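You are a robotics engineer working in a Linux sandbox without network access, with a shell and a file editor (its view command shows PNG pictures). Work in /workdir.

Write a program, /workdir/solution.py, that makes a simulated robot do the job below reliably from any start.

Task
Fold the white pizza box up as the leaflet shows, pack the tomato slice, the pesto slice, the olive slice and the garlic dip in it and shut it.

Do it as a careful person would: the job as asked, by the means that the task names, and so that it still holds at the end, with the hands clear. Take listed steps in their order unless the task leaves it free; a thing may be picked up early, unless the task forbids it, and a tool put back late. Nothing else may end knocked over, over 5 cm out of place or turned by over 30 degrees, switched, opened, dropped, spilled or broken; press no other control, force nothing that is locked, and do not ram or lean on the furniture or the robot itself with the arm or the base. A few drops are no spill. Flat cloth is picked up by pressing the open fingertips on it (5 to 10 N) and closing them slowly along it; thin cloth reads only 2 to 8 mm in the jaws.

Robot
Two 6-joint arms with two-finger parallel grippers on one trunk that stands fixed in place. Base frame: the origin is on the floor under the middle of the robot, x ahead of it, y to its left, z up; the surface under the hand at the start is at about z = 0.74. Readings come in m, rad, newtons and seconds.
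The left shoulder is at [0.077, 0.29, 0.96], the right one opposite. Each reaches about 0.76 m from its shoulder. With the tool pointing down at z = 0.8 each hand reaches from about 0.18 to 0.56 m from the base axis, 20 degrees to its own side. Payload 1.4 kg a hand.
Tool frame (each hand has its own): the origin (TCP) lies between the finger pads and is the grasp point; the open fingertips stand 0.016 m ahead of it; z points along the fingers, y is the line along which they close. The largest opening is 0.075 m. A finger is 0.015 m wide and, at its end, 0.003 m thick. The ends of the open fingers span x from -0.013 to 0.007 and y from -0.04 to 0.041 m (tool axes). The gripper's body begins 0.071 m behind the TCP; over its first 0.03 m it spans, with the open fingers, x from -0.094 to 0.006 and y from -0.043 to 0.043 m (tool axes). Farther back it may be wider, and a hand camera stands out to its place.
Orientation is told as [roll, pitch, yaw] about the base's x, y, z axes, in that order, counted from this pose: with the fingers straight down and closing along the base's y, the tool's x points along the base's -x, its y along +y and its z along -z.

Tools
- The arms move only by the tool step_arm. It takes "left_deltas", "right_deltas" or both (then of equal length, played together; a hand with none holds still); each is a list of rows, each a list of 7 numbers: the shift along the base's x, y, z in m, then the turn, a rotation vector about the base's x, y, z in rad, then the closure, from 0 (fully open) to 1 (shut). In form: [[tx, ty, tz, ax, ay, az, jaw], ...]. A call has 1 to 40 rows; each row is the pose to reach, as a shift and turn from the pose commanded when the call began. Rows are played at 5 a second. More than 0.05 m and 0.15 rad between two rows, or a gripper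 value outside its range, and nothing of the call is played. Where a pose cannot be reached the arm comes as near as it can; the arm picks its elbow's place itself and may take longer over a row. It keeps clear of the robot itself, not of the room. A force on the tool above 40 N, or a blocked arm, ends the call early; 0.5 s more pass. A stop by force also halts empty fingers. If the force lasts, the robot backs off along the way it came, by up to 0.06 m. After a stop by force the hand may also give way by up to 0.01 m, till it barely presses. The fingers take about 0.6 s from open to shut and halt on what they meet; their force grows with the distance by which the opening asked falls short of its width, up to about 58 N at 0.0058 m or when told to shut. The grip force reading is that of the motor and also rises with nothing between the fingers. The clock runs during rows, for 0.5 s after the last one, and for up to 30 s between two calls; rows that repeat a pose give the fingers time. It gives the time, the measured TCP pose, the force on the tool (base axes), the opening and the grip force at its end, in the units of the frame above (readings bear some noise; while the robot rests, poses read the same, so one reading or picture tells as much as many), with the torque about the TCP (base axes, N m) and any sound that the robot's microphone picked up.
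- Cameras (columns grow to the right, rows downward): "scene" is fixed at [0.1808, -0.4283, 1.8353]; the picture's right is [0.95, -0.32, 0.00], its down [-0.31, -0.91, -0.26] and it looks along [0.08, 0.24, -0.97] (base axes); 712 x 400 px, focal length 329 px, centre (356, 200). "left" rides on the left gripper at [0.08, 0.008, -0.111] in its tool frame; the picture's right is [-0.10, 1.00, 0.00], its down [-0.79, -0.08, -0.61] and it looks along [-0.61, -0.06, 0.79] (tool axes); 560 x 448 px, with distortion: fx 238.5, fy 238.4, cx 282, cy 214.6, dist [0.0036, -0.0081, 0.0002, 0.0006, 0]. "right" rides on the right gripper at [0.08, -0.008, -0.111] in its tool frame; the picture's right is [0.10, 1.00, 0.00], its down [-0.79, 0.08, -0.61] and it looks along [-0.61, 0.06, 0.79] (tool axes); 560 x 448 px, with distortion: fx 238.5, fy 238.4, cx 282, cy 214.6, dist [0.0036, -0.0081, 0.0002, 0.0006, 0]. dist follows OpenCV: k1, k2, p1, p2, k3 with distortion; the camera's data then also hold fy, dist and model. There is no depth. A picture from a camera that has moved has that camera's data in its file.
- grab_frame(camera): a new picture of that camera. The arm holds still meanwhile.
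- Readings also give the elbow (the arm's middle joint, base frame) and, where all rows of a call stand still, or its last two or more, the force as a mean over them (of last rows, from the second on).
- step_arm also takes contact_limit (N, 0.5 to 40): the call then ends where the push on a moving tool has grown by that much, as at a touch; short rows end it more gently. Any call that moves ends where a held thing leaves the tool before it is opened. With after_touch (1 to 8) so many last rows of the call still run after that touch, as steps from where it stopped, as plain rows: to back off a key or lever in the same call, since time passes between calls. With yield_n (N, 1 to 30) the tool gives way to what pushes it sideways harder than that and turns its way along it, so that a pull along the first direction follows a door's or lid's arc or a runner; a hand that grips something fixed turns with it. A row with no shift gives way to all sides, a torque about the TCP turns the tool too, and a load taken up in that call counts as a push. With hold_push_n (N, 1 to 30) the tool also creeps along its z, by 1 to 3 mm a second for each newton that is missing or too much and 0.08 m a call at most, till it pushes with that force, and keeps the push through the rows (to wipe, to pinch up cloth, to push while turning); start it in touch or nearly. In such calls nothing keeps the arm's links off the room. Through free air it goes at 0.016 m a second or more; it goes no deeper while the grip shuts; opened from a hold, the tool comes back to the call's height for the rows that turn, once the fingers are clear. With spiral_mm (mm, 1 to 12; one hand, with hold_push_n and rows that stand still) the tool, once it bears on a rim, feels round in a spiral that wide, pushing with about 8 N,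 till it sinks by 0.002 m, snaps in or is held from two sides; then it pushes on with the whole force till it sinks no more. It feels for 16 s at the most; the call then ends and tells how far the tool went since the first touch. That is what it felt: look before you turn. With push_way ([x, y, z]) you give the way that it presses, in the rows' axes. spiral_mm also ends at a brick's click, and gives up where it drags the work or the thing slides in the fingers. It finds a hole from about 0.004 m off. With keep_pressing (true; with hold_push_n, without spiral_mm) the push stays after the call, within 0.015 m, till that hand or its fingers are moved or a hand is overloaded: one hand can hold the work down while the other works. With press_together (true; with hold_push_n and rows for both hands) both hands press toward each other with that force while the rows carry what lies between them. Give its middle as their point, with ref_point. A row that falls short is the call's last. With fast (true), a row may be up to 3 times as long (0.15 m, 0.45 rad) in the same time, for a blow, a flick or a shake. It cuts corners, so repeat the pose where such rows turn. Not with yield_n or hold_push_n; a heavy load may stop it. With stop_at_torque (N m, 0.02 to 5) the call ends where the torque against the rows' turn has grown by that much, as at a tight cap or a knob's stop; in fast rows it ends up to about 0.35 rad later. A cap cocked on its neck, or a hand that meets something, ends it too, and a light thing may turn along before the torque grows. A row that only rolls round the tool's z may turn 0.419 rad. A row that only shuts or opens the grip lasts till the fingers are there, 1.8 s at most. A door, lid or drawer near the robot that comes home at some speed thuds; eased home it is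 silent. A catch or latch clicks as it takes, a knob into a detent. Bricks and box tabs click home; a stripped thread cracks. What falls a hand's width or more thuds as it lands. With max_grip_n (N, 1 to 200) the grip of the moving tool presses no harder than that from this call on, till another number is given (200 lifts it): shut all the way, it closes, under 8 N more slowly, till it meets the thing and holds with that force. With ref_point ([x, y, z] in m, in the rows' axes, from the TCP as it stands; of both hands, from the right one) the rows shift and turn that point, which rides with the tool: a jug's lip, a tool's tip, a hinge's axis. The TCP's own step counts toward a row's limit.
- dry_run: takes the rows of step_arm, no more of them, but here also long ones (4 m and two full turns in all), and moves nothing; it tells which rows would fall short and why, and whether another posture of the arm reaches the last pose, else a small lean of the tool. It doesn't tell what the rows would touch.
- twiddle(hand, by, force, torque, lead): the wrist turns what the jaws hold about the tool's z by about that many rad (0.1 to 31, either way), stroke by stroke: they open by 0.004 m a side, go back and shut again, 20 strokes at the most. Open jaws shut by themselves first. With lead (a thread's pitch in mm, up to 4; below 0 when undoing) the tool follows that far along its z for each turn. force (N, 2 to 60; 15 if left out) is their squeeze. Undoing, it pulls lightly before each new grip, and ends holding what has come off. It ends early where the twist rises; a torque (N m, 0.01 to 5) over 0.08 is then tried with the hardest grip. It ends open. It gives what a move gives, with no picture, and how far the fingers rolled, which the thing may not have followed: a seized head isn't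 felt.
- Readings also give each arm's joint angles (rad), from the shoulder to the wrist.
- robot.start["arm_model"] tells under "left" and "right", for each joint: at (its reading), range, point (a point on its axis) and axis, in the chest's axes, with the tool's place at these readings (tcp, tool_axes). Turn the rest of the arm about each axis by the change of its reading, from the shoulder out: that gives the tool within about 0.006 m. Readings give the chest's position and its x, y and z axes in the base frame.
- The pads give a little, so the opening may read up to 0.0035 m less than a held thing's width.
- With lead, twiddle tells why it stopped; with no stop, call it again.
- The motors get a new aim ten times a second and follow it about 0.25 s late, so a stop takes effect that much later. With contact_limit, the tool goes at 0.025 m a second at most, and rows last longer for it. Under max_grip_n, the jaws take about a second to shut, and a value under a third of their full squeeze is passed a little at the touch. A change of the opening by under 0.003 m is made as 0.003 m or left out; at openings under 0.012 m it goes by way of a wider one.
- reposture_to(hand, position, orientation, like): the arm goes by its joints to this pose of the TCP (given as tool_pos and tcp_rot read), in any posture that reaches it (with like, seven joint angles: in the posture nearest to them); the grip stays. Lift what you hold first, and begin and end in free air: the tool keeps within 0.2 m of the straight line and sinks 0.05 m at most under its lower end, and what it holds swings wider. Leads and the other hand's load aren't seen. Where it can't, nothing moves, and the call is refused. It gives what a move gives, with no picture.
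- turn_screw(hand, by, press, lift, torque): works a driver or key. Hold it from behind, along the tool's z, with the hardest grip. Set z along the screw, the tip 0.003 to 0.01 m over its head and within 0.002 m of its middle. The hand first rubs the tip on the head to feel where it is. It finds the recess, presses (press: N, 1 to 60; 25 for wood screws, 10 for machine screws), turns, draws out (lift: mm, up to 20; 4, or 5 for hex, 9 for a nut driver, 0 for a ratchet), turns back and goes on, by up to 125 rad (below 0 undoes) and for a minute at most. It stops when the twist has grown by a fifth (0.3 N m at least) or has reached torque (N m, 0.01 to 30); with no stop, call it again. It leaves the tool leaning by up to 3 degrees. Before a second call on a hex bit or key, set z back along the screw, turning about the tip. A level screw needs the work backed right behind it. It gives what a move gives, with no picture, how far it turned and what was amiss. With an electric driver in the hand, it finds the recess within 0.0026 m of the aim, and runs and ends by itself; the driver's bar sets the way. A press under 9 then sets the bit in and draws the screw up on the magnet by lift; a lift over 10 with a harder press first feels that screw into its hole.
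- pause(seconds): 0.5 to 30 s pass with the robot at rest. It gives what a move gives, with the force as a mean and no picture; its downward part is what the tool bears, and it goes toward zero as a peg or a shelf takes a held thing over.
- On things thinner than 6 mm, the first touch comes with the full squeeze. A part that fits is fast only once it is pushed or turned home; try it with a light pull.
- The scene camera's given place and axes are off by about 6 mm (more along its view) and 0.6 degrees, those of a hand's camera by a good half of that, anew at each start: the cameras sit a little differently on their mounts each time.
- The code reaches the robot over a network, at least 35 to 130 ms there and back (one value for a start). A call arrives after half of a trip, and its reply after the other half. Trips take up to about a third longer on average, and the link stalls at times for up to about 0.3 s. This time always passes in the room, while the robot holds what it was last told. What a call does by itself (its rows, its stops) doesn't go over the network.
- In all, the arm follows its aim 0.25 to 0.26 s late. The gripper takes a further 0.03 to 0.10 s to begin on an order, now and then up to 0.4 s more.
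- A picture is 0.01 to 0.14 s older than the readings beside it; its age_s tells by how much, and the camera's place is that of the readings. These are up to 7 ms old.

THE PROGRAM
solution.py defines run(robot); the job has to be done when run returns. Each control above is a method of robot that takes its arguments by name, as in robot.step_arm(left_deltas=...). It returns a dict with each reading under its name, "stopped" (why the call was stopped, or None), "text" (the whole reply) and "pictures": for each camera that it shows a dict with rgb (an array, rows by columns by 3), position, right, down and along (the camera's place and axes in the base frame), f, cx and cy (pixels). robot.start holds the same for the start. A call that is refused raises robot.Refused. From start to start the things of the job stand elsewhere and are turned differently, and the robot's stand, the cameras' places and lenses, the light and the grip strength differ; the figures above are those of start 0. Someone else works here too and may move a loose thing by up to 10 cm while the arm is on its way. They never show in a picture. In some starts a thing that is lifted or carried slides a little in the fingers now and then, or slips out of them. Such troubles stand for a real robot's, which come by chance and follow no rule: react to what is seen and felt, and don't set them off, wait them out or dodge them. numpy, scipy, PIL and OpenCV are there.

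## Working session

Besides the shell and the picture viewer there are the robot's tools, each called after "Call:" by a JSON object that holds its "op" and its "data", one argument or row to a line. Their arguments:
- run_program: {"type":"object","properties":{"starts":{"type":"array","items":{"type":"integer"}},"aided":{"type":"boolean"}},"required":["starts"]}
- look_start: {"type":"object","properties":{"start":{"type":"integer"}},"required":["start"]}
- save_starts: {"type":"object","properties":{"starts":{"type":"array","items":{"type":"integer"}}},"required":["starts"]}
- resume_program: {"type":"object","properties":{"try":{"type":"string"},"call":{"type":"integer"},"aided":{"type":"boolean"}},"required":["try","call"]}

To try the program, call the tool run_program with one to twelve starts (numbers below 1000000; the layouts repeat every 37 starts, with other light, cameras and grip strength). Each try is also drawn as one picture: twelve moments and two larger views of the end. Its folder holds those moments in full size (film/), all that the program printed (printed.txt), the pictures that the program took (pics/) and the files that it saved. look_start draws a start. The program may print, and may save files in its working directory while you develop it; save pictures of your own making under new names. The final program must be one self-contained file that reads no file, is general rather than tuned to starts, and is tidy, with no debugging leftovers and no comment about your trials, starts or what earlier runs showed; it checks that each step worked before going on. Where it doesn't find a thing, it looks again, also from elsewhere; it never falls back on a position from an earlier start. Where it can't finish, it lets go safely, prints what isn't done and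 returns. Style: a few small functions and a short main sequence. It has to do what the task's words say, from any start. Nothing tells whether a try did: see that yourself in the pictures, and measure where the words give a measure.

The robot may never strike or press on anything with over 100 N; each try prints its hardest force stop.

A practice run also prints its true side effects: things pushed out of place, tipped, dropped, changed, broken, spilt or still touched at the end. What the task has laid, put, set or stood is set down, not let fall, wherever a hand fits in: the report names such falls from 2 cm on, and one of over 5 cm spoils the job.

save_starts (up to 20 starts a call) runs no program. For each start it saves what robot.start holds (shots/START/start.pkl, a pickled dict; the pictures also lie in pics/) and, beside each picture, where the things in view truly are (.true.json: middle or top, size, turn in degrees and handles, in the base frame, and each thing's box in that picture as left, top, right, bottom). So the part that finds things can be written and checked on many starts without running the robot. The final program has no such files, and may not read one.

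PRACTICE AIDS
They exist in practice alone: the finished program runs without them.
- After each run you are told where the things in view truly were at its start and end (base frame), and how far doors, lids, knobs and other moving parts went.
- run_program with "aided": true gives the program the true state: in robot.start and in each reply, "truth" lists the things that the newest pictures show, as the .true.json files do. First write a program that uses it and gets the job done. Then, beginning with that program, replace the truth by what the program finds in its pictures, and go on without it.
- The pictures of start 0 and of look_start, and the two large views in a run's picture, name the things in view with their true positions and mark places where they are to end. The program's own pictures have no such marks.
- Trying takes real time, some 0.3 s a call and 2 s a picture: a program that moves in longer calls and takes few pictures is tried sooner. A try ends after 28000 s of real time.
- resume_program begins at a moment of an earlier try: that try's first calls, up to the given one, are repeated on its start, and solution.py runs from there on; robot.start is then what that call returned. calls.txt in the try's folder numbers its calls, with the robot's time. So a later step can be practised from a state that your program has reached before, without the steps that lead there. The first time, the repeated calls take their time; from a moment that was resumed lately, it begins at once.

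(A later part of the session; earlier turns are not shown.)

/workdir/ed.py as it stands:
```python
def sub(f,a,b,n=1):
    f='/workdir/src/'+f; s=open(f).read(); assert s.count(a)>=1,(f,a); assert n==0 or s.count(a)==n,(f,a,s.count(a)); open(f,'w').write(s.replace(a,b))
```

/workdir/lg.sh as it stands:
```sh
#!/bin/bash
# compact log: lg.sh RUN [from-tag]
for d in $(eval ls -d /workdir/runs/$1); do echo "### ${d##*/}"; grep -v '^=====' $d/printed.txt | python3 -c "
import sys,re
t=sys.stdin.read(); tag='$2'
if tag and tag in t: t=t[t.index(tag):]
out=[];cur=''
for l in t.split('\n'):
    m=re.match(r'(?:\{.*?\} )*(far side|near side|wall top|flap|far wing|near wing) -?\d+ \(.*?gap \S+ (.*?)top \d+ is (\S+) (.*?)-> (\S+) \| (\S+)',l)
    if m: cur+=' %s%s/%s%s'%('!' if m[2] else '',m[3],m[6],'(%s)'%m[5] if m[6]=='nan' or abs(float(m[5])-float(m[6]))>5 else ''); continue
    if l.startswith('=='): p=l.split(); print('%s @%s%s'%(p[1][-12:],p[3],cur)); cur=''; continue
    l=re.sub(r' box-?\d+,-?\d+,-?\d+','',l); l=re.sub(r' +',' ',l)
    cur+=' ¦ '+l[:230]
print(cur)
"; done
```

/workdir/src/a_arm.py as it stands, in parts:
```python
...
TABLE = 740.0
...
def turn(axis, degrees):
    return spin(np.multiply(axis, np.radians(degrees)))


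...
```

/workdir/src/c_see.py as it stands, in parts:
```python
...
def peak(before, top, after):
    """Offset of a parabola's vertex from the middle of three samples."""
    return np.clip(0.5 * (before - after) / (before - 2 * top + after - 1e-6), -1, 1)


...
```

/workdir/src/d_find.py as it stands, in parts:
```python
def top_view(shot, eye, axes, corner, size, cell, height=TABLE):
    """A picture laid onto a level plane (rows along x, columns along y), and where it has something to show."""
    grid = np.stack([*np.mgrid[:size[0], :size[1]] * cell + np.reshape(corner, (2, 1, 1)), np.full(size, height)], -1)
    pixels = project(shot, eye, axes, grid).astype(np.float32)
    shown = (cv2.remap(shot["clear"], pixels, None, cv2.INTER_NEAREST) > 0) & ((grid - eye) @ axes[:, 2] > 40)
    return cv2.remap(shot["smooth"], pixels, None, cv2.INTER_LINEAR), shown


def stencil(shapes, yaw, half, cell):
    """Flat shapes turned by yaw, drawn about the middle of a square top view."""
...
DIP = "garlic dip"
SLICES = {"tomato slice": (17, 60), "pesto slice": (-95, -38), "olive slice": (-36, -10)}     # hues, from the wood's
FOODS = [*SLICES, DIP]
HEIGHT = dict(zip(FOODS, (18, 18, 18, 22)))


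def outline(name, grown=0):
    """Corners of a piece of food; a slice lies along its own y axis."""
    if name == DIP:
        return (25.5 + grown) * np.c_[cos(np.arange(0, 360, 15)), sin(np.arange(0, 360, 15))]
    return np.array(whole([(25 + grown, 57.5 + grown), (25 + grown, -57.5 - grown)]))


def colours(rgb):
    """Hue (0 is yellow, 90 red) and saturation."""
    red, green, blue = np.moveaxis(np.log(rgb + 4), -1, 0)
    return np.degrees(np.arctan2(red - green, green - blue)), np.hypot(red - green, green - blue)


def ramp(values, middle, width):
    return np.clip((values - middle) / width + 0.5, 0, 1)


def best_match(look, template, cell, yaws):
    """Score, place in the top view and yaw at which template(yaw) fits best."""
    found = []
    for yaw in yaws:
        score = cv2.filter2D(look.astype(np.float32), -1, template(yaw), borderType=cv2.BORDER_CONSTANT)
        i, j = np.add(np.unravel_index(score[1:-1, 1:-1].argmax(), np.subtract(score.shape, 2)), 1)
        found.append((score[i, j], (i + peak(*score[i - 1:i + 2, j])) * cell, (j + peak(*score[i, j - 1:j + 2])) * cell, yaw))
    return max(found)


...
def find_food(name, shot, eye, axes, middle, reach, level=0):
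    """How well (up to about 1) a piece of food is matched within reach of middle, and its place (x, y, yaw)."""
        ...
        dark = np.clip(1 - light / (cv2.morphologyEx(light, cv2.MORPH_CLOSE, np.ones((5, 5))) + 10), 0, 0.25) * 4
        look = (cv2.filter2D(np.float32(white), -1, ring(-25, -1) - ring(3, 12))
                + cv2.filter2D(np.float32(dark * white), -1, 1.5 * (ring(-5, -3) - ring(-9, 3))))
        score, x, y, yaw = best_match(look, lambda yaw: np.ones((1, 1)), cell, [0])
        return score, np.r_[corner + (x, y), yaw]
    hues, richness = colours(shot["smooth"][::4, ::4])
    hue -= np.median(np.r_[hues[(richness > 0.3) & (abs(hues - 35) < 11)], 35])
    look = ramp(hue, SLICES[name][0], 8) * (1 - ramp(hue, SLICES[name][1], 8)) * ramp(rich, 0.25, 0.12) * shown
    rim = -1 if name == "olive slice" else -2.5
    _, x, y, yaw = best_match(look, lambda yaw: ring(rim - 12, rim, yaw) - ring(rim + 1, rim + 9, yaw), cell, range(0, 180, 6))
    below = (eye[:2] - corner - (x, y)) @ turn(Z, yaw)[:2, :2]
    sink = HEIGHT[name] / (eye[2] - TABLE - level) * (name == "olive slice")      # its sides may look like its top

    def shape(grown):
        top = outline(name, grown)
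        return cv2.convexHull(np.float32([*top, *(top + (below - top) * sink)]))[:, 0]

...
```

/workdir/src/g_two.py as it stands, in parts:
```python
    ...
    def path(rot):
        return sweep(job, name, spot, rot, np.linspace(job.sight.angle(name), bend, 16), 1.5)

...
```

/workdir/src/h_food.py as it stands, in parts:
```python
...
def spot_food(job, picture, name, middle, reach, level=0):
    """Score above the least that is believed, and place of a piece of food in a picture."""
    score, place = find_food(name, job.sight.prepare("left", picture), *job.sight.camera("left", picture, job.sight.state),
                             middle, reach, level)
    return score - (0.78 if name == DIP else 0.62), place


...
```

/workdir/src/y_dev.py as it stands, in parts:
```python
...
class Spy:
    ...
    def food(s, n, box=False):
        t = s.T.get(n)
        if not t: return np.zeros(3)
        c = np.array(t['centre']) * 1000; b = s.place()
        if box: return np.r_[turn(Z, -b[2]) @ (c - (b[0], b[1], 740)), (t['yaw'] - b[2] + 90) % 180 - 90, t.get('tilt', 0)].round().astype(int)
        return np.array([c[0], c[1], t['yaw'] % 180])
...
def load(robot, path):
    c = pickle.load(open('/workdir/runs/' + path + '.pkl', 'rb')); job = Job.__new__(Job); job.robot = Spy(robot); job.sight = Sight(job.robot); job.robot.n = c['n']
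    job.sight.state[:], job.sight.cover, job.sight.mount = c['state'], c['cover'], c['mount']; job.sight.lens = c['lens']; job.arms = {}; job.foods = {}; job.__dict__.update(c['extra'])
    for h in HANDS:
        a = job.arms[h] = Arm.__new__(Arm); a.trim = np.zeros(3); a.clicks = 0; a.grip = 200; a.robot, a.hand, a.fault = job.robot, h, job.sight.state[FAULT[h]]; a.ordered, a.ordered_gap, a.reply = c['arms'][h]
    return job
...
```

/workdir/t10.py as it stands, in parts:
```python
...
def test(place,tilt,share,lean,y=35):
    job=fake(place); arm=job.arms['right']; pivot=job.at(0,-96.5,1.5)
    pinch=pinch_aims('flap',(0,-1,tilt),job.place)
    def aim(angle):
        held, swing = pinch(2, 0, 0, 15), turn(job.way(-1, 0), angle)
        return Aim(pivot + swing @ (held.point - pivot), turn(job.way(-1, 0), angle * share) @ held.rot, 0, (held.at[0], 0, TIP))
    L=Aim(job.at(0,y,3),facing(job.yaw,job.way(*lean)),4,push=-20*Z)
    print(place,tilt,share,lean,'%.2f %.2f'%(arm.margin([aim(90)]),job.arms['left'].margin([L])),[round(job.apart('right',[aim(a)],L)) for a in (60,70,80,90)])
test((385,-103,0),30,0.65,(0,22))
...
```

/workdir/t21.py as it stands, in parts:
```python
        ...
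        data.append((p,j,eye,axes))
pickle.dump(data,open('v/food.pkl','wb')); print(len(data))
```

```bash
cd /workdir; cat > t22.py <<'E'
from t7 import *
import sys,os
data=pickle.load(open('v/food.pkl','rb'))
name=FOODS[int(sys.argv[1])]; res=[]
for p,j,eye,axes in data:
    shot=dict(j,smooth=cv2.GaussianBlur(j['rgb'].astype(np.float32),(0,0),0.7))
    ray=axes@(0,-0.35,1); mid=eye+ray*(TABLE-eye[2])/min(ray[2],-.3)
    score,pl=find_food(name,shot,eye,axes,mid,250)
    score2,pl=find_food(name,shot,eye,axes,pl,45)
    v,sh=top_view(shot,eye,axes,pl[:2]-75,(100,100),1.5,TABLE+HEIGHT[name]); v=np.uint8(v[...,::-1]*(0.5+0.5*sh[...,None])).copy()
    cv2.putText(v,'%.2f %.2f'%(score,score2),(1,11),0,0.42,(255,0,0),1); cv2.putText(v,p.split('/')[1][9:]+':'+os.path.basename(p)[:3],(1,97),0,0.38,(255,0,0),1)
    res.append((score,v))
res.sort(key=lambda r:-r[0]); ims=[r[1] for r in res][:112]
cv2.imwrite('v/m%s.png'%sys.argv[1],np.vstack([np.hstack(ims[i:i+16]) for i in range(0,112,16)]))
E
python3 - <<'E'
from ed import sub
sub('d_find.py','''    rim = -1 if name''','''    look = cv2.morphologyEx(np.float32(look), cv2.MORPH_CLOSE, np.uint8(stencil([outline(DIP, -15)], 0, int(12 / cell), cell)))
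    rim = -1 if name''')
E
(python3 t22.py 1 & python3 t22.py 3; wait)
```

```text
(no output)
```

View /workdir/v/m1.png

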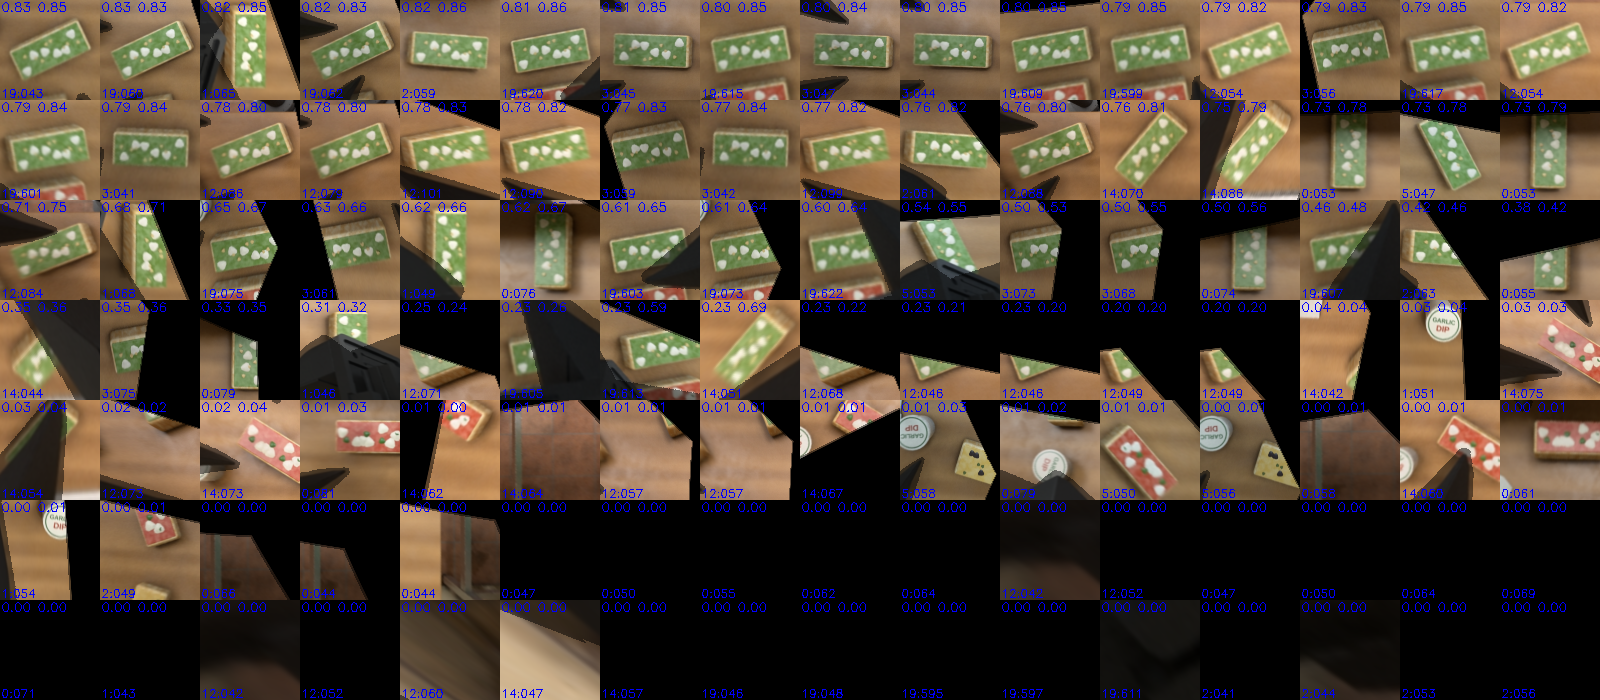

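View /workdir/v/m3.png

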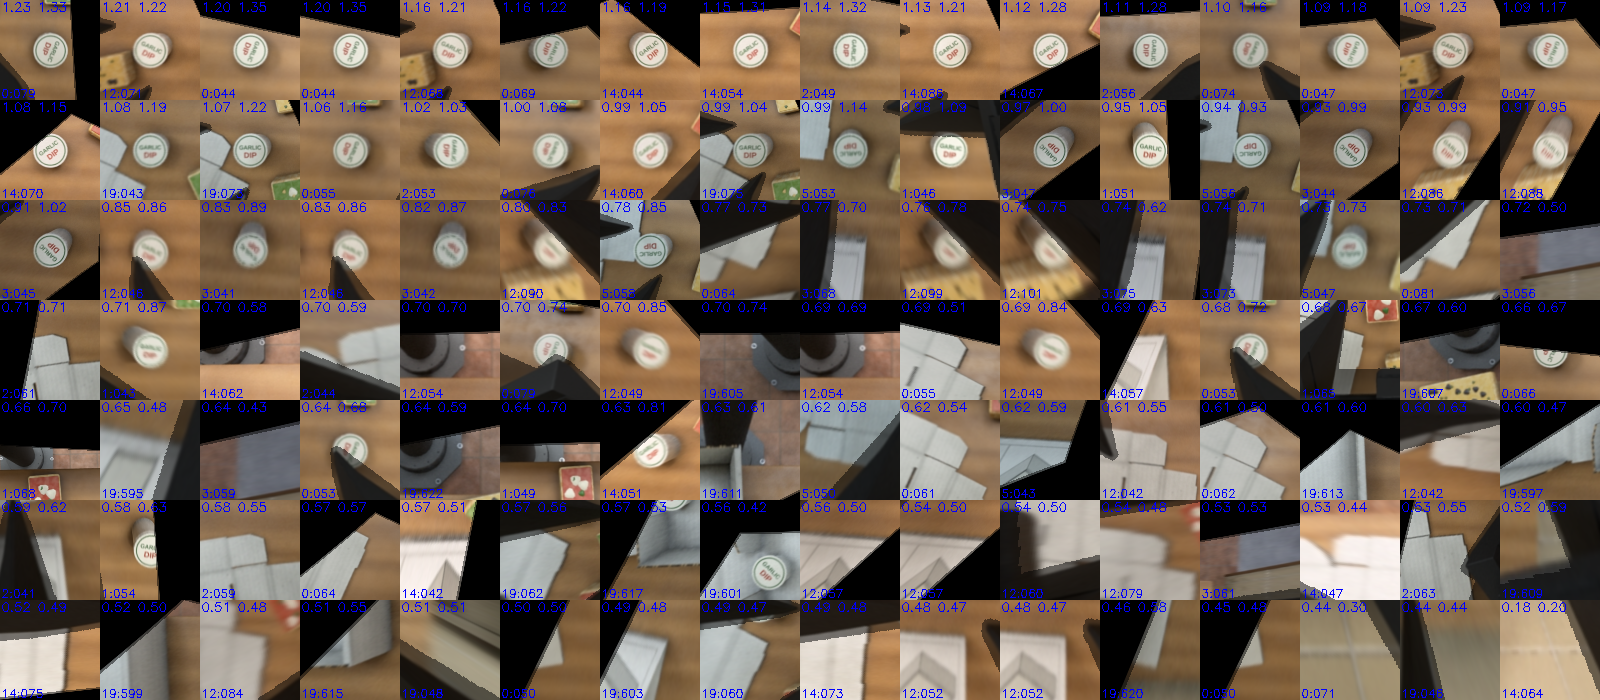

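```bash
cd /workdir; cat > t23.py <<'E'
from t7 import *
data=pickle.load(open('v/food.pkl','rb')); ims=[]
for p,j,eye,axes in data:
    if any(k in p for k in ('067_start0/pics/044','start14/pics/054','start12/pics/071','start19/pics/601')):
        shot=dict(j,smooth=j['rgb'].astype(np.float32))
        ray=axes@(0,-0.35,1); mid=eye+ray*(TABLE-eye[2])/min(ray[2],-.3)
        score,pl=find_food(DIP,shot,eye,axes,mid,250); score,pl=find_food(DIP,shot,eye,axes,pl,45)
        v,sh=top_view(shot,eye,axes,pl[:2]-37.5,(300,300),.25,TABLE+22); v=np.uint8(v[...,::-1]).copy()
        for r in (10,20,25): cv2.ellipse(v,(150,150),(4*r,4*r),0,0,15,(255,0,0),1)
        ims.append(v)
cv2.imwrite('v/m.png',np.hstack(ims)); print(cv2.__version__)
E
python3 t23.py
```

```text
4.12.0
```

View /workdir/v/m.png

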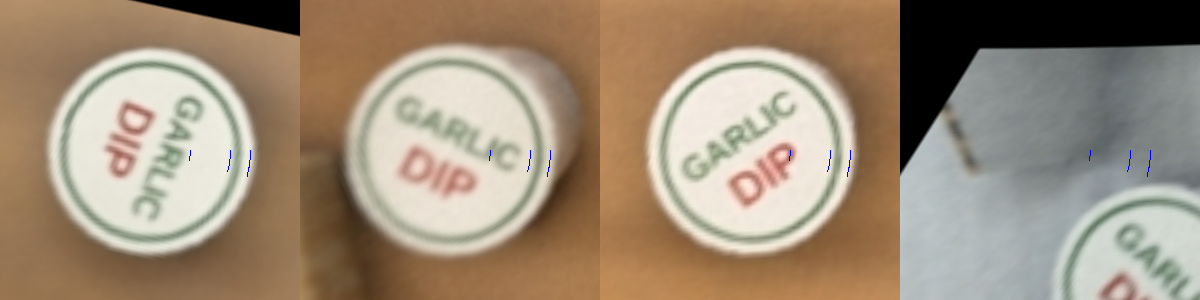

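```bash
cd /workdir; python3 - <<'E'
s=open('src/d_find.py').read()
a=s.index('def best_match')
new='''def best_match(scores, yaws):
    """Score, place in the top view and yaw at which scores(yaw) is highest."""
    found = []
    for yaw in yaws:
        score = scores(yaw)
        i, j = np.add(np.unravel_index(score[1:-1, 1:-1].argmax(), np.subtract(score.shape, 2)), 1)
        found.append((score[i, j], (i + peak(*score[i - 1:i + 2, j])) * CELL, (j + peak(*score[i, j - 1:j + 2])) * CELL, yaw))
    return max(found)


def band_mean(look, inside, outside, yaw):
    """The mean of a top view over the band between two outlines, set at each of its places."""
    weights = cv2.GaussianBlur(np.subtract(*(stencil([shape], yaw, 55, CELL) for shape in (outside, inside))), (0, 0), 1)
    return cv2.filter2D(np.float32(look), -1, weights / weights.sum(), borderType=cv2.BORDER_CONSTANT)


def match_dip(view, shown):
    """Finds the dip by the print on its lid: a green ring, a green word and a red one."""
    red, green, _ = np.moveaxis(np.log(view + 4), -1, 0)
    look = np.pad(np.dstack([red - green, green / 3]), ((16, 16), (16, 16), (0, 0)))
    grid = np.mgrid[-16:17, -16:17] * CELL
    white = band_mean((colours(view)[1] < 0.35) & shown, outline(DIP, -25), outline(DIP, -2), 0)

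    def scores(yaw):
        u, v = np.tensordot(turn(Z, yaw)[:2, :2], grid, 1)
        greens = np.exp(-(np.hypot(u, v) - 21.7) ** 2 / 4) + ramp(-abs(u), -16, 3) * ramp(-abs(v + 5), -3, 4)
        reds = 1.3 * ramp(-abs(u), -9.5, 3) * ramp(-abs(v - 6.5), -4, 4)
        lid = np.float32(np.dstack([reds - 0.4 * greens, -(reds + 0.7 * greens) / 3]))
        match = cv2.matchTemplate(look, lid, cv2.TM_CCOEFF_NORMED, mask=np.float32(np.hypot(u, v) < 23.5))
        return np.nan_to_num(match, posinf=0) * (abs(match) < 1) * ramp(white, 0.55, 0.3)
    return best_match(scores, range(0, 360, 15))


def match_slice(name, view, shown, wood, eye):
    """Finds a slice by the hue of its sauce; the eye's place is counted from the top view's corner."""
    hue, rich = colours(view)
    look = ramp(hue - wood, SLICES[name][0], 8) * (1 - ramp(hue - wood, SLICES[name][1], 8)) * ramp(rich, 0.25, 0.12) * shown
    look = cv2.morphologyEx(np.float32(look), cv2.MORPH_CLOSE, np.uint8(stencil([outline(DIP, -15)], 0, 8, CELL)))
    rim, sink = (-1, HEIGHT[name] / eye[2]) if name == "olive slice" else (-2.5, 0)          # its sides may look like its top

    def scores(yaw, below=0, sink=0):
        around = [cv2.convexHull(np.float32([*top, *(top + (below - top) * sink)]))[:, 0]
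                  for top in (outline(name, rim + 1), outline(name, rim + 9))]
        return band_mean(look, outline(name, rim - 12), outline(name, rim), yaw) - band_mean(look, *around, yaw)

    _, x, y, yaw = best_match(scores, range(0, 180, 6))
    below = (eye[:2] - (x, y)) @ turn(Z, yaw)[:2, :2]
    return best_match(lambda yaw: scores(yaw, below, sink), yaw + np.arange(-5, 6))


def find_food(name, shot, eye, axes, middle, reach, level=0):
    """How well (up to 1) a piece of food is matched within reach of middle, and its place (x, y, yaw)."""
    corner = np.subtract(middle[:2], reach + 70)
    view, shown = top_view(shot, eye, axes, corner, (int(2 * (reach + 70) / CELL),) * 2, CELL, TABLE + level + HEIGHT[name])
    hues, richness = colours(shot["smooth"][::4, ::4])
    wood = np.median(np.r_[hues[(richness > 0.3) & (abs(hues - 35) < 11)], 35])
    score, x, y, yaw = match_dip(view, shown) if name == DIP else match_slice(name, view, shown, wood, eye - (*corner, TABLE + level))
    return score, np.r_[corner + (x, y), yaw]
'''
s=s[:a]+new
s=s.replace('HEIGHT = dict(zip(FOODS, (18, 18, 18, 22)))','HEIGHT = dict(zip(FOODS, (18, 18, 18, 22)))\nCELL = 1.5                                                                                   # of the top views of food')
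open('src/d_find.py','w').write(s)
E
time (python3 t22.py 2 & python3 t22.py 3; wait)
```

```text
real	3m2.662s
user	4m4.565s
sys	0m10.963s
```

View /workdir/v/m3.png

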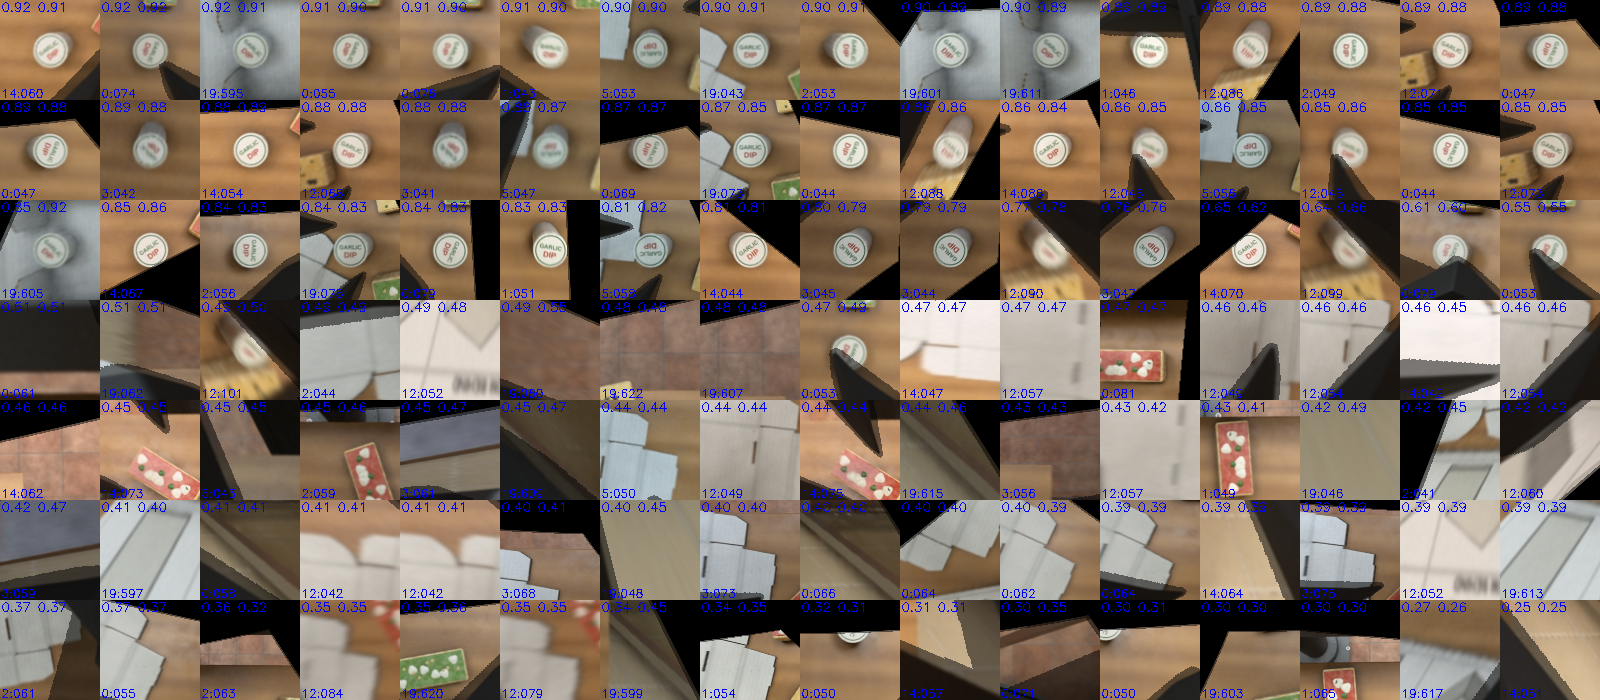

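View /workdir/v/m2.png

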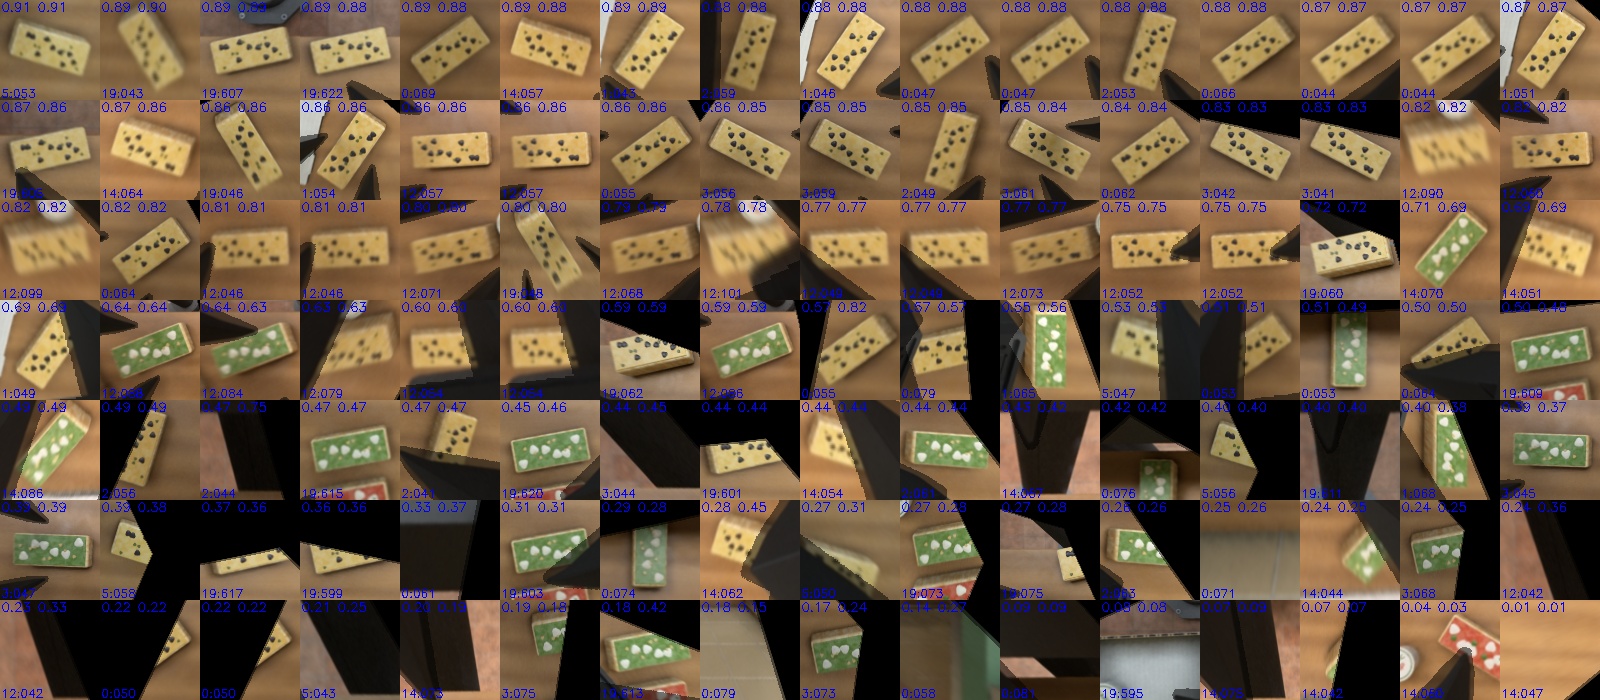

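```bash
cd /workdir; python3 - <<'E'
from ed import sub
sub('d_find.py','''    look = ramp(hue - wood, SLICES[name][0], 8) * (1 - ramp(hue - wood, SLICES[name][1], 8)) * ramp(rich, 0.25, 0.12) * shown
    look = cv2.morphologyEx(np.float32(look), cv2.MORPH_CLOSE, np.uint8(stencil([outline(DIP, -15)], 0, 8, CELL)))
    rim, sink = (-1, HEIGHT[name] / eye[2]) if name == "olive slice" else (-2.5, 0)          # its sides may look like its top
''','''    look = ramp(hue - wood, SLICES[name][0], 8) * (1 - ramp(hue - wood, SLICES[name][1], 8))
    look = np.float32(look * ramp(rich, 0.25, 0.12) * ramp(view.max(2), 50, 20) * shown)
    if name == "olive slice":
        rim, sink = -1, HEIGHT[name] / eye[2]            # its sides may look like its top
    else:
        rim, sink = -2.5, 0                              # the sauce has a crust round it, and cheese on it
        look = cv2.morphologyEx(look, cv2.MORPH_CLOSE, np.uint8(stencil([outline(DIP, -15)], 0, 8, CELL)))
''')
sub('h_food.py','return score - (0.78 if name == DIP else 0.62), place','return score - 0.6, place')
E
sed -i "s/^cv2.imwrite('v\/m%s.png'.*/cv2.imwrite('v\/m%s.png'%sys.argv[1],np.vstack([np.hstack(ims[i:i+16]) for i in range(0,80,16)]))/" t22.py
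export OMP_NUM_THREADS=1 OPENBLAS_NUM_THREADS=1; time (python3 t22.py 2 & python3 t22.py 0; wait); python3 -c "
import cv2,numpy as np
cv2.imwrite('v/m.png',np.vstack([cv2.imread('v/m2.png'),cv2.imread('v/m0.png')]))"
```

```text
real	1m9.087s
user	2m14.754s
sys	0m1.288s
```

View /workdir/v/m.png

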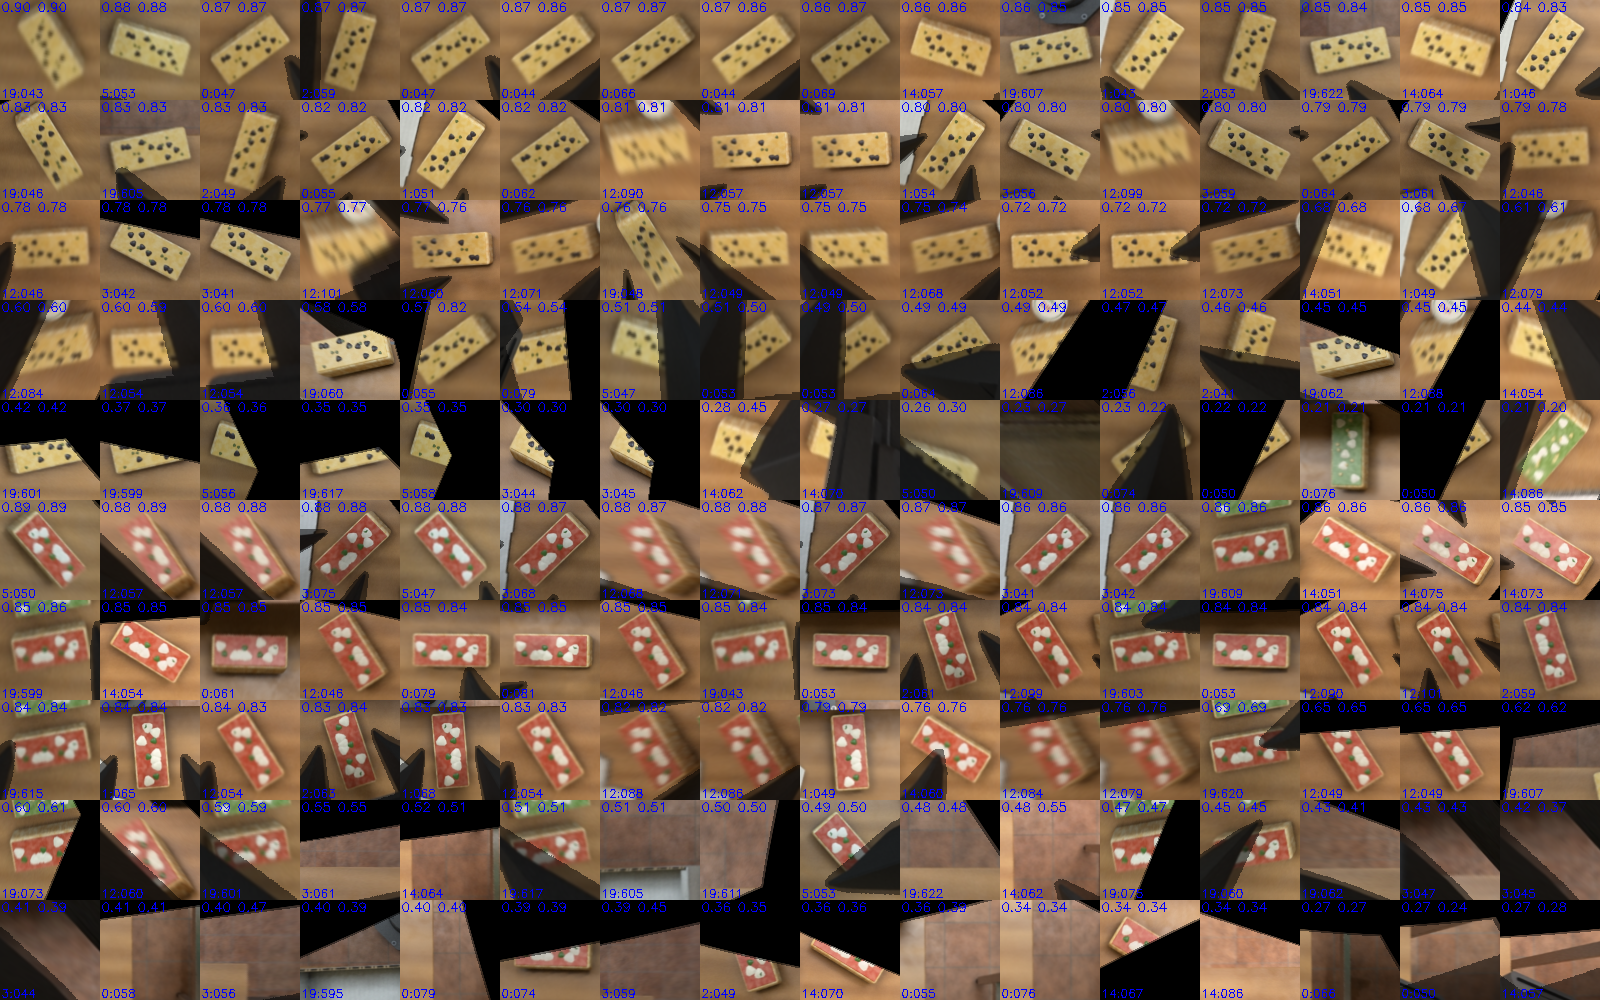

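```bash
cd /workdir; cat > t23.py <<'E'
from t7 import *
np.set_printoptions(precision=2,suppress=True)
data=pickle.load(open('v/food.pkl','rb')); ims=[]
for p,j,eye,axes in data:
    if any(k in p for k in ('19/pics/607','t3/pics/061','14/pics/064','19/pics/605','19/pics/611','14/pics/062','  ','12/pics/057','14/pics/075','t0/pics/061','t0/pics/053','t5/pics/050','t3/pics/075','t1/pics/065')):
        shot=dict(j,smooth=cv2.GaussianBlur(j['rgb'].astype(np.float32),(0,0),0.7))
        ray=axes@(0,-0.35,1); mid=eye+ray*(TABLE-eye[2])/min(ray[2],-.3)
        score,pl=find_food('tomato slice',shot,eye,axes,mid,250)
        v,sh=top_view(shot,eye,axes,pl[:2]-75,(101,101),1.5,TABLE+18); m=stencil([outline('tomato slice',-5)],pl[2],50,1.5)>0
        hues, richness = colours(shot["smooth"][::4, ::4]); wood = np.median(np.r_[hues[(richness > 0.3) & (abs(hues - 35) < 11)], 35])
        h,r=colours(v[m&sh]); print(p[5:],'%.2f'%score,np.percentile(h-wood,(30,50,70,90)),np.percentile(r,(30,50,70,90)),'wood %.0f %.2f'%(wood,np.median(richness[(richness > 0.3) & (abs(hues - 35) < 11)])))
E
python3 t23.py
```

```text
065_start0/pics/053_left.json 0.85 [24.64 37.32 40.03 42.16] [0.29 0.47 0.51 0.56] wood 34 0.45
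065_start12/pics/057_left.json 0.88 [21.1  31.49 35.54 38.62] [0.28 0.41 0.46 0.51] wood 38 0.46
067_start0/pics/053_left.json 0.84 [24.48 37.27 40.07 41.93] [0.3  0.47 0.51 0.56] wood 34 0.45
067_start0/pics/061_left.json 0.85 [22.11 36.44 40.06 42.62] [0.25 0.36 0.42 0.52] wood 36 0.36
067_start1/pics/065_left.json 0.84 [20.61 34.52 36.08 38.28] [0.4  0.58 0.66 0.74] wood 34 0.45
067_start12/pics/057_left.json 0.88 [21.3  31.52 35.55 38.74] [0.27 0.41 0.46 0.51] wood 38 0.46
067_start14/pics/062_left.json 0.48 [17.93 18.82 20.18 21.93] [0.29 0.3  0.32 0.34] wood 37 0.49
067_start14/pics/064_left.json 0.52 [17.35 18.2  19.01 20.01] [0.37 0.38 0.39 0.41] wood 36 0.50
067_start14/pics/075_left.json 0.86 [20.21 31.61 39.18 42.21] [0.27 0.35 0.42 0.7 ] wood 38 0.42
067_start19/pics/605_left.json 0.51 [22.42 23.55 24.61 26.18] [0.3  0.32 0.33 0.36] wood 33 0.44
067_start19/pics/607_left.json 0.62 [22.41 23.48 24.45 25.79] [0.29 0.3  0.31 0.34] wood 33 0.43
067_start19/pics/611_left.json 0.50 [24.69 25.61 26.44 27.62] [0.28 0.29 0.3  0.31] wood 31 0.38
067_start3/pics/061_left.json 0.55 [23.46 24.48 25.56 27.29] [0.27 0.29 0.3  0.33] wood 35 0.41
067_start3/pics/075_left.json 0.88 [20.79 33.85 35.6  38.23] [0.39 0.6  0.68 0.79] wood 35 0.42
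067_start5/pics/050_left.json 0.89 [28.22 40.19 41.93 43.52] [0.23 0.48 0.57 0.67] wood 29 0.38
```

```bash
cd /workdir; sed -i 's/"tomato slice": (17, 60)/"tomato slice": (25, 60)/' src/d_find.py; export OMP_NUM_THREADS=1 OPENBLAS_NUM_THREADS=1; python3 t22.py 0; python3 -c "
import cv2,numpy as np
cv2.imwrite('v/m.png',cv2.imread('v/m0.png')[100:])"; ./lg.sh '067_start{1,2,3,5,12}' | cut -c1-700
```

```text
### 067_start1
clear @59 ¦ oli 0.21 moved [0.2 0.2] err [1.6 5.9] oli 0.18 moved [-0.3 -0.5] err [1.3 5.4] (15, 0, 0) gap 42/5 ¦ tom 0.12 moved [-1.4 0.1] err [1.6 2.1] tom 0.11 moved [1. 1.] err [2.6 3.2] (-15, 0, 0) gap 44/3
creasefarsid @158 ¦ drag [ 4.2 -83.6 0. ] level -0.1 [ 389.7 -124.2 -16.1] | g75/0 F2,0,0  1/1 41/15 62/33 97/55 135/78 138/82 147/88
creasenearsi @230 ¦ drag [ 36.7 -32.3 0. ] level -0.9 [ 378.2 -138.2 -15.2] | g75/0 F1,1,1  41/15 !22/22 65/34 ¦ near side 36 (0, 1, 0) lev -0.6 gap 63/68 [! 211 21 (right hand): LEFT] top 149 is 116 seek right 107/339 -> 240/319 [ 17.6 -12.6 -4.3] ¦ -> 70 | 68 g75/0 F1,1,0  142/84
creasewallto @277 ¦ shifted [388.4 -94.3 2.3] | g74/0 F1,0,0  21/3 22/5 28/11(19)
front_earfar @291 ¦ far front ear miss [ 5.7 -1.7 1.6] | 153 90 g0/44 F-1,1,1  ¦ -> 91 | 91 88 g75/0 F-2,0,1 
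ront_earnear @306 ¦ near front ear miss [-3.8 0.5 -0.5] | 148 90 g0/44 F0,1,1  ¦ -> 88 | 88 85 g73/0 F-1,0,0 
 ¦ hold -0.7 22 13 clicks 0 | 89 86 78 g17/15 F10,1,21  ¦  24 15 clicks 0 | 89 86 79 g17/15 F6,2,23  ¦  26 14 clicks 0 | 89 85 80 g17/15 F5,3,25  ¦  24 17 clicks 0 | 89 85 80 g17/15 F4,3,23  ¦  28 15 clicks 0 | 89 85 81 g17/14 F4,3,27  ¦  28 12 clicks 0 | 89 84 81 g17/14 F1,4,28  ¦  26 20 clicks 0 | 89 84 82 g16/21 F7,0,24  ¦  29 14 clicks 0 | 89 83 83 g16/12 F1,2,28  ¦  29 17 clicks 0 | 89 82 84 g16/16 F6,0,28  ¦ {see 341 r 210/351 [6. 6.9 1.4] wall top 52-20 inner wall 49+21} -> [53, 32, 70] | 50 52 49 g75/0 F-2,-2,0  ¦ MISHAP the front wall's tabs do not lock | g75/0 F-2,-2,0  ¦ {see 346 r 342/522 [6.5 6.6 1.6] wall top 52-18 inner wall 49+20} {see 348 r 109/132 [6.6 6.7 1.5] wall top 52-
### 067_start12
clear @87 ¦ oli 0.19 moved [ 1.7 -0.7] err [-2.1 3.9] oli 0.15 moved [ 0.4 -0.4] err [-1.7 3.6] (15, 0, 0) gap 41/6 ¦ gar 0.44 moved [ 5.6 -3.3] err [-1.4 0.6] gar 0.44 moved [-0.4 0.2] err [-1.8 0.8] (15, 0, 0) gap 50/5 ¦ pes 0.04 moved [ -7.7 -71.7] err [-3. 3.] pes 0.08 moved [-1.4 1.6] err [-4.5 4.6] pes 0.07 moved [0.1 0.3] err [-4.3 4.9] (15, 0, 0) gap 44/3 ¦ tom 0.10 moved [-3.2 0.6] err [-4.6 4.1] tom 0.10 moved [ 0.2 -0.1] err [-4.4 4. ] (15, 0, 0) gap 42/4
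creasefarsid @162 ¦ drag [-77.3 0. 0. ] level -0.7 [ 440.8 -159.1 -4.4] | g75/0 F0,-1,1  ¦ drag [-30.8 0. 0. ] level -1.1 [ 424.7 -157.8 -3.7] | g75/0 F0,0,0  13/13 27/27 82/45 140/83
creasenearsi @225 40/15 27/26 !37/37 138/81 ¦ near side 82 (0, -1, -20) lev -1.8 gap 56/59 [! 219 19 (right hand): LEFT] top 155 is 122 seek right 60/311 -> 216/342 [22.8 -1.9 -2.2] ¦ -> 83 | 83 g75/0 F-3,1,0 
creasewallto @261 ¦ shifted [389.2 -95.5 2.3] | g75/0 F1,1,0  19/4 20/15
front_earfar @275 ¦ far front ear miss [ 5.4 -0.5 2. ] | 152 90 g0/41 F0,2,0  ¦ -> 90 | 90 83 g73/0 F-4,-1,0 
ront_earnear @290 ¦ near front ear miss [-4.6 1.1 -0.1] | 147 89 g0/42 F0,1,1  ¦ -> 87 | 87 83 g75/0 F1,1,0 
 ¦ hold -0.2 22 13 clicks 0 | 90 56 118 g12/8 F3,-2,24  ¦  24 15 clicks 0 | 90 70 104 g12/14 F3,0,23  ¦  26 14 clicks 0 | 89 74 97 g14/10 F3,-1,26  ¦  24 17 clicks 0 | 89 72 100 g13/16 F0,1,24  ¦  28 15 clicks 0 | 89 71 102 g12/13 F4,-2,28  ¦  28 12 clicks 0 | 89 71 103 g12/12 F0,2,28  ¦  26 20 clicks 0 | 90 71 104 g12/17 F4,-1,26  ¦  29 14 clicks 0 | 89 72 101 g12/13 F4,-2,28  ¦  29 17 clicks 0 | 90 71 104 g12/17 F1,1,28  ¦ {see 325 r 158/299 [-6. 3.4 0.3] front wall 52+11} -> [62, 36, 63] | 52 43 68 g75/0 F-1,-2,0  ¦ MISHAP the front wall's tabs do not lock | g75/0 F-1,-2,0  ¦ {see 332 r 135/181 [-5.7 1.3 0.6] front wall 52+10} hold 0.3 {see 337 l 121/235 [-5.3 1.4 0.5] inner wall 68-10} [
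### 067_start2
 ¦ tom 0.11 moved [0.2 0.3] err [-10.1 -2.7] tom 0.10 moved [-0.4 0. ] err [-10.5 -2.7] (-15, -15, 0) gap 42/5 ¦ Not finished: the left arm does not reach [544. 267. 821.] ¦ 
### 067_start3
clear @65 ¦ pes 0.14 moved [ 1.9 -3.3] err [ 1.9 -4.3] pes 0.13 moved [-0.5 -1.4] err [ 1.4 -5.6] (15, 0, 0) gap 43/4 ¦ oli 0.18 moved [-2.4 -0.5] err [-0.1 -2.8] oli 0.17 moved [-0. -0.2] err [-0.2 -3. ] (15, 0, 0) gap 44/3 ¦ tom 0.12 moved [-0.6 -2. ] err [ 1.7 -4. ] tom 0.13 moved [-0.3 -0.5] err [ 1.4 -4.5] (15, 0, 0) gap 43/4
creasefarsid @130 42/15 !27/27 !38/38 139/82 148/88
creasenearsi @229 ¦ drag [40.5 0. 0. ] level -1.2 [ 379. -166.6 -6.3] | g75/0 F-1,0,-1  38/15 63/33 !63/36(68) 15/15 64/29 !42/41 139/82
creasewallto @263 ¦ shifted [386. -91.3 1.9] | g75/0 F2,0,0  15/7 13/21
front_earfar @277 ¦ far front ear miss [ 7.7 -3.6 1.2] | 152 90 g0/34 F-2,2,1  ¦ -> 91 | 90 88 g74/0 F-1,-1,1 
ront_earnear @292 ¦ near front ear miss [-4.3 -2. -0.9] | 152 90 g0/35 F0,1,1  ¦ -> 90 | 90 82 g73/0 F1,1,0 
 ¦ hold -0.2 22 13 clicks 0 | 90 70 107 g11/9 F-2,2,24  ¦  24 15 clicks 0 | 89 73 100 g14/11 F1,1,24  ¦  26 14 clicks 0 | 89 72 101 g13/8 F4,-2,27  ¦  24 17 clicks 0 | 89 71 103 g12/17 F3,-1,25  ¦  28 15 clicks 0 | 90 70 104 g12/12 F0,0,27  ¦  28 12 clicks 0 | 89 71 102 g12/13 F1,0,28  ¦  26 20 clicks 0 | 90 70 104 g12/17 F0,0,28  ¦  29 14 clicks 0 | 90 70 104 g12/13 F2,0,28  ¦  29 17 clicks 0 | 90 71 104 g12/19 F-1,2,28  ¦ -> [57, 35, 70] | 52 42 70 g75/0 F-1,-1,-1  ¦ MISHAP the front wall's tabs do not lock | g75/0 F-1,-1,-1  ¦ hold 0.2 [! 342 5 (left hand): the force on the tool passed its limit at 44 N ] [! 343 3 (left hand): the force on the tool passed its limit at 44 N ] 22 13 clicks 
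### 067_start5
clear @50 ¦ gar 0.19 moved [ 3.3 -1.2] err [ 6. -2.8] gar 0.10 moved [-0.2 -0.3] err [ 5.9 -3.1] (15, 0, 0) gap 50/4
creasefarsid @127 ¦ drag [ -74.2 -102. 0. ] level 0.8 [ 430.8 -120.5 -8.3] | g75/0 F-2,0,-1  ¦ drag [-20.8 -29.5 0. ] level -0.2 [ 421.8 -138.8 -8.5] | g75/0 F0,1,-1  41/15 62/32 94/53 143/84
creasenearsi @182 ¦ [! 134 3 (right hand): the force on the tool passed its limit at 40 N ] near side -0 (0, 1, 0) lev -0.7 gap 69/68 top 40 is 14 -> 14 | 14 g74/0 F0,1,0  60/31 97/54 144/85
creasewallto @220 ¦ shifted [391.6 -93.2 1.6] | g73/0 F2,0,0  16/6 15/20
front_earfar @236 ¦ far front ear miss [ 5.6 -2.5 0.3] | 152 90 g0/40 F0,0,1  ¦ -> 90 | 90 84 g74/0 F-2,-1,-1 
ront_earnear @251 ¦ near front ear miss [-5.5 1.6 0.3] | 152 89 g0/37 F0,2,0  ¦ -> 90 | 90 85 g75/0 F0,0,0 
 ¦ shifted [394. -94.6 1.1] | g75/0 F2,1,1  ¦ hold -0.2 22 13 clicks 0 | 89 71 103 g12/14 F5,0,24  ¦  24 15 clicks 0 | 90 70 105 g12/11 F3,0,24  ¦  26 14 clicks 0 | 90 70 104 g12/13 F1,-1,26  ¦  24 17 clicks 0 | 90 70 106 g11/18 F-1,0,25  ¦  28 15 clicks 0 | 90 70 108 g10/16 F0,0,28  ¦  28 12 clicks 0 | 90 70 109 g10/11 F4,-1,27  ¦  26 20 clicks 0 | 90 70 108 g10/17 F1,0,29  ¦  29 14 clicks 0 | 90 70 108 g10/13 F4,-1,29  ¦  29 17 clicks 0 | 90 70 108 g10/18 F4,0,28  ¦ -> [57, 40, 66] | 52 40 71 g75/0 F0,-1,0  ¦ MISHAP the front wall's tabs do not lock | g75/0 F0,-1,0  ¦ hold 0.6 [! 311 5 (left hand): the force on the tool passed its limit at 45 N ] [! 312 4 (left hand): the force on the tool
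```

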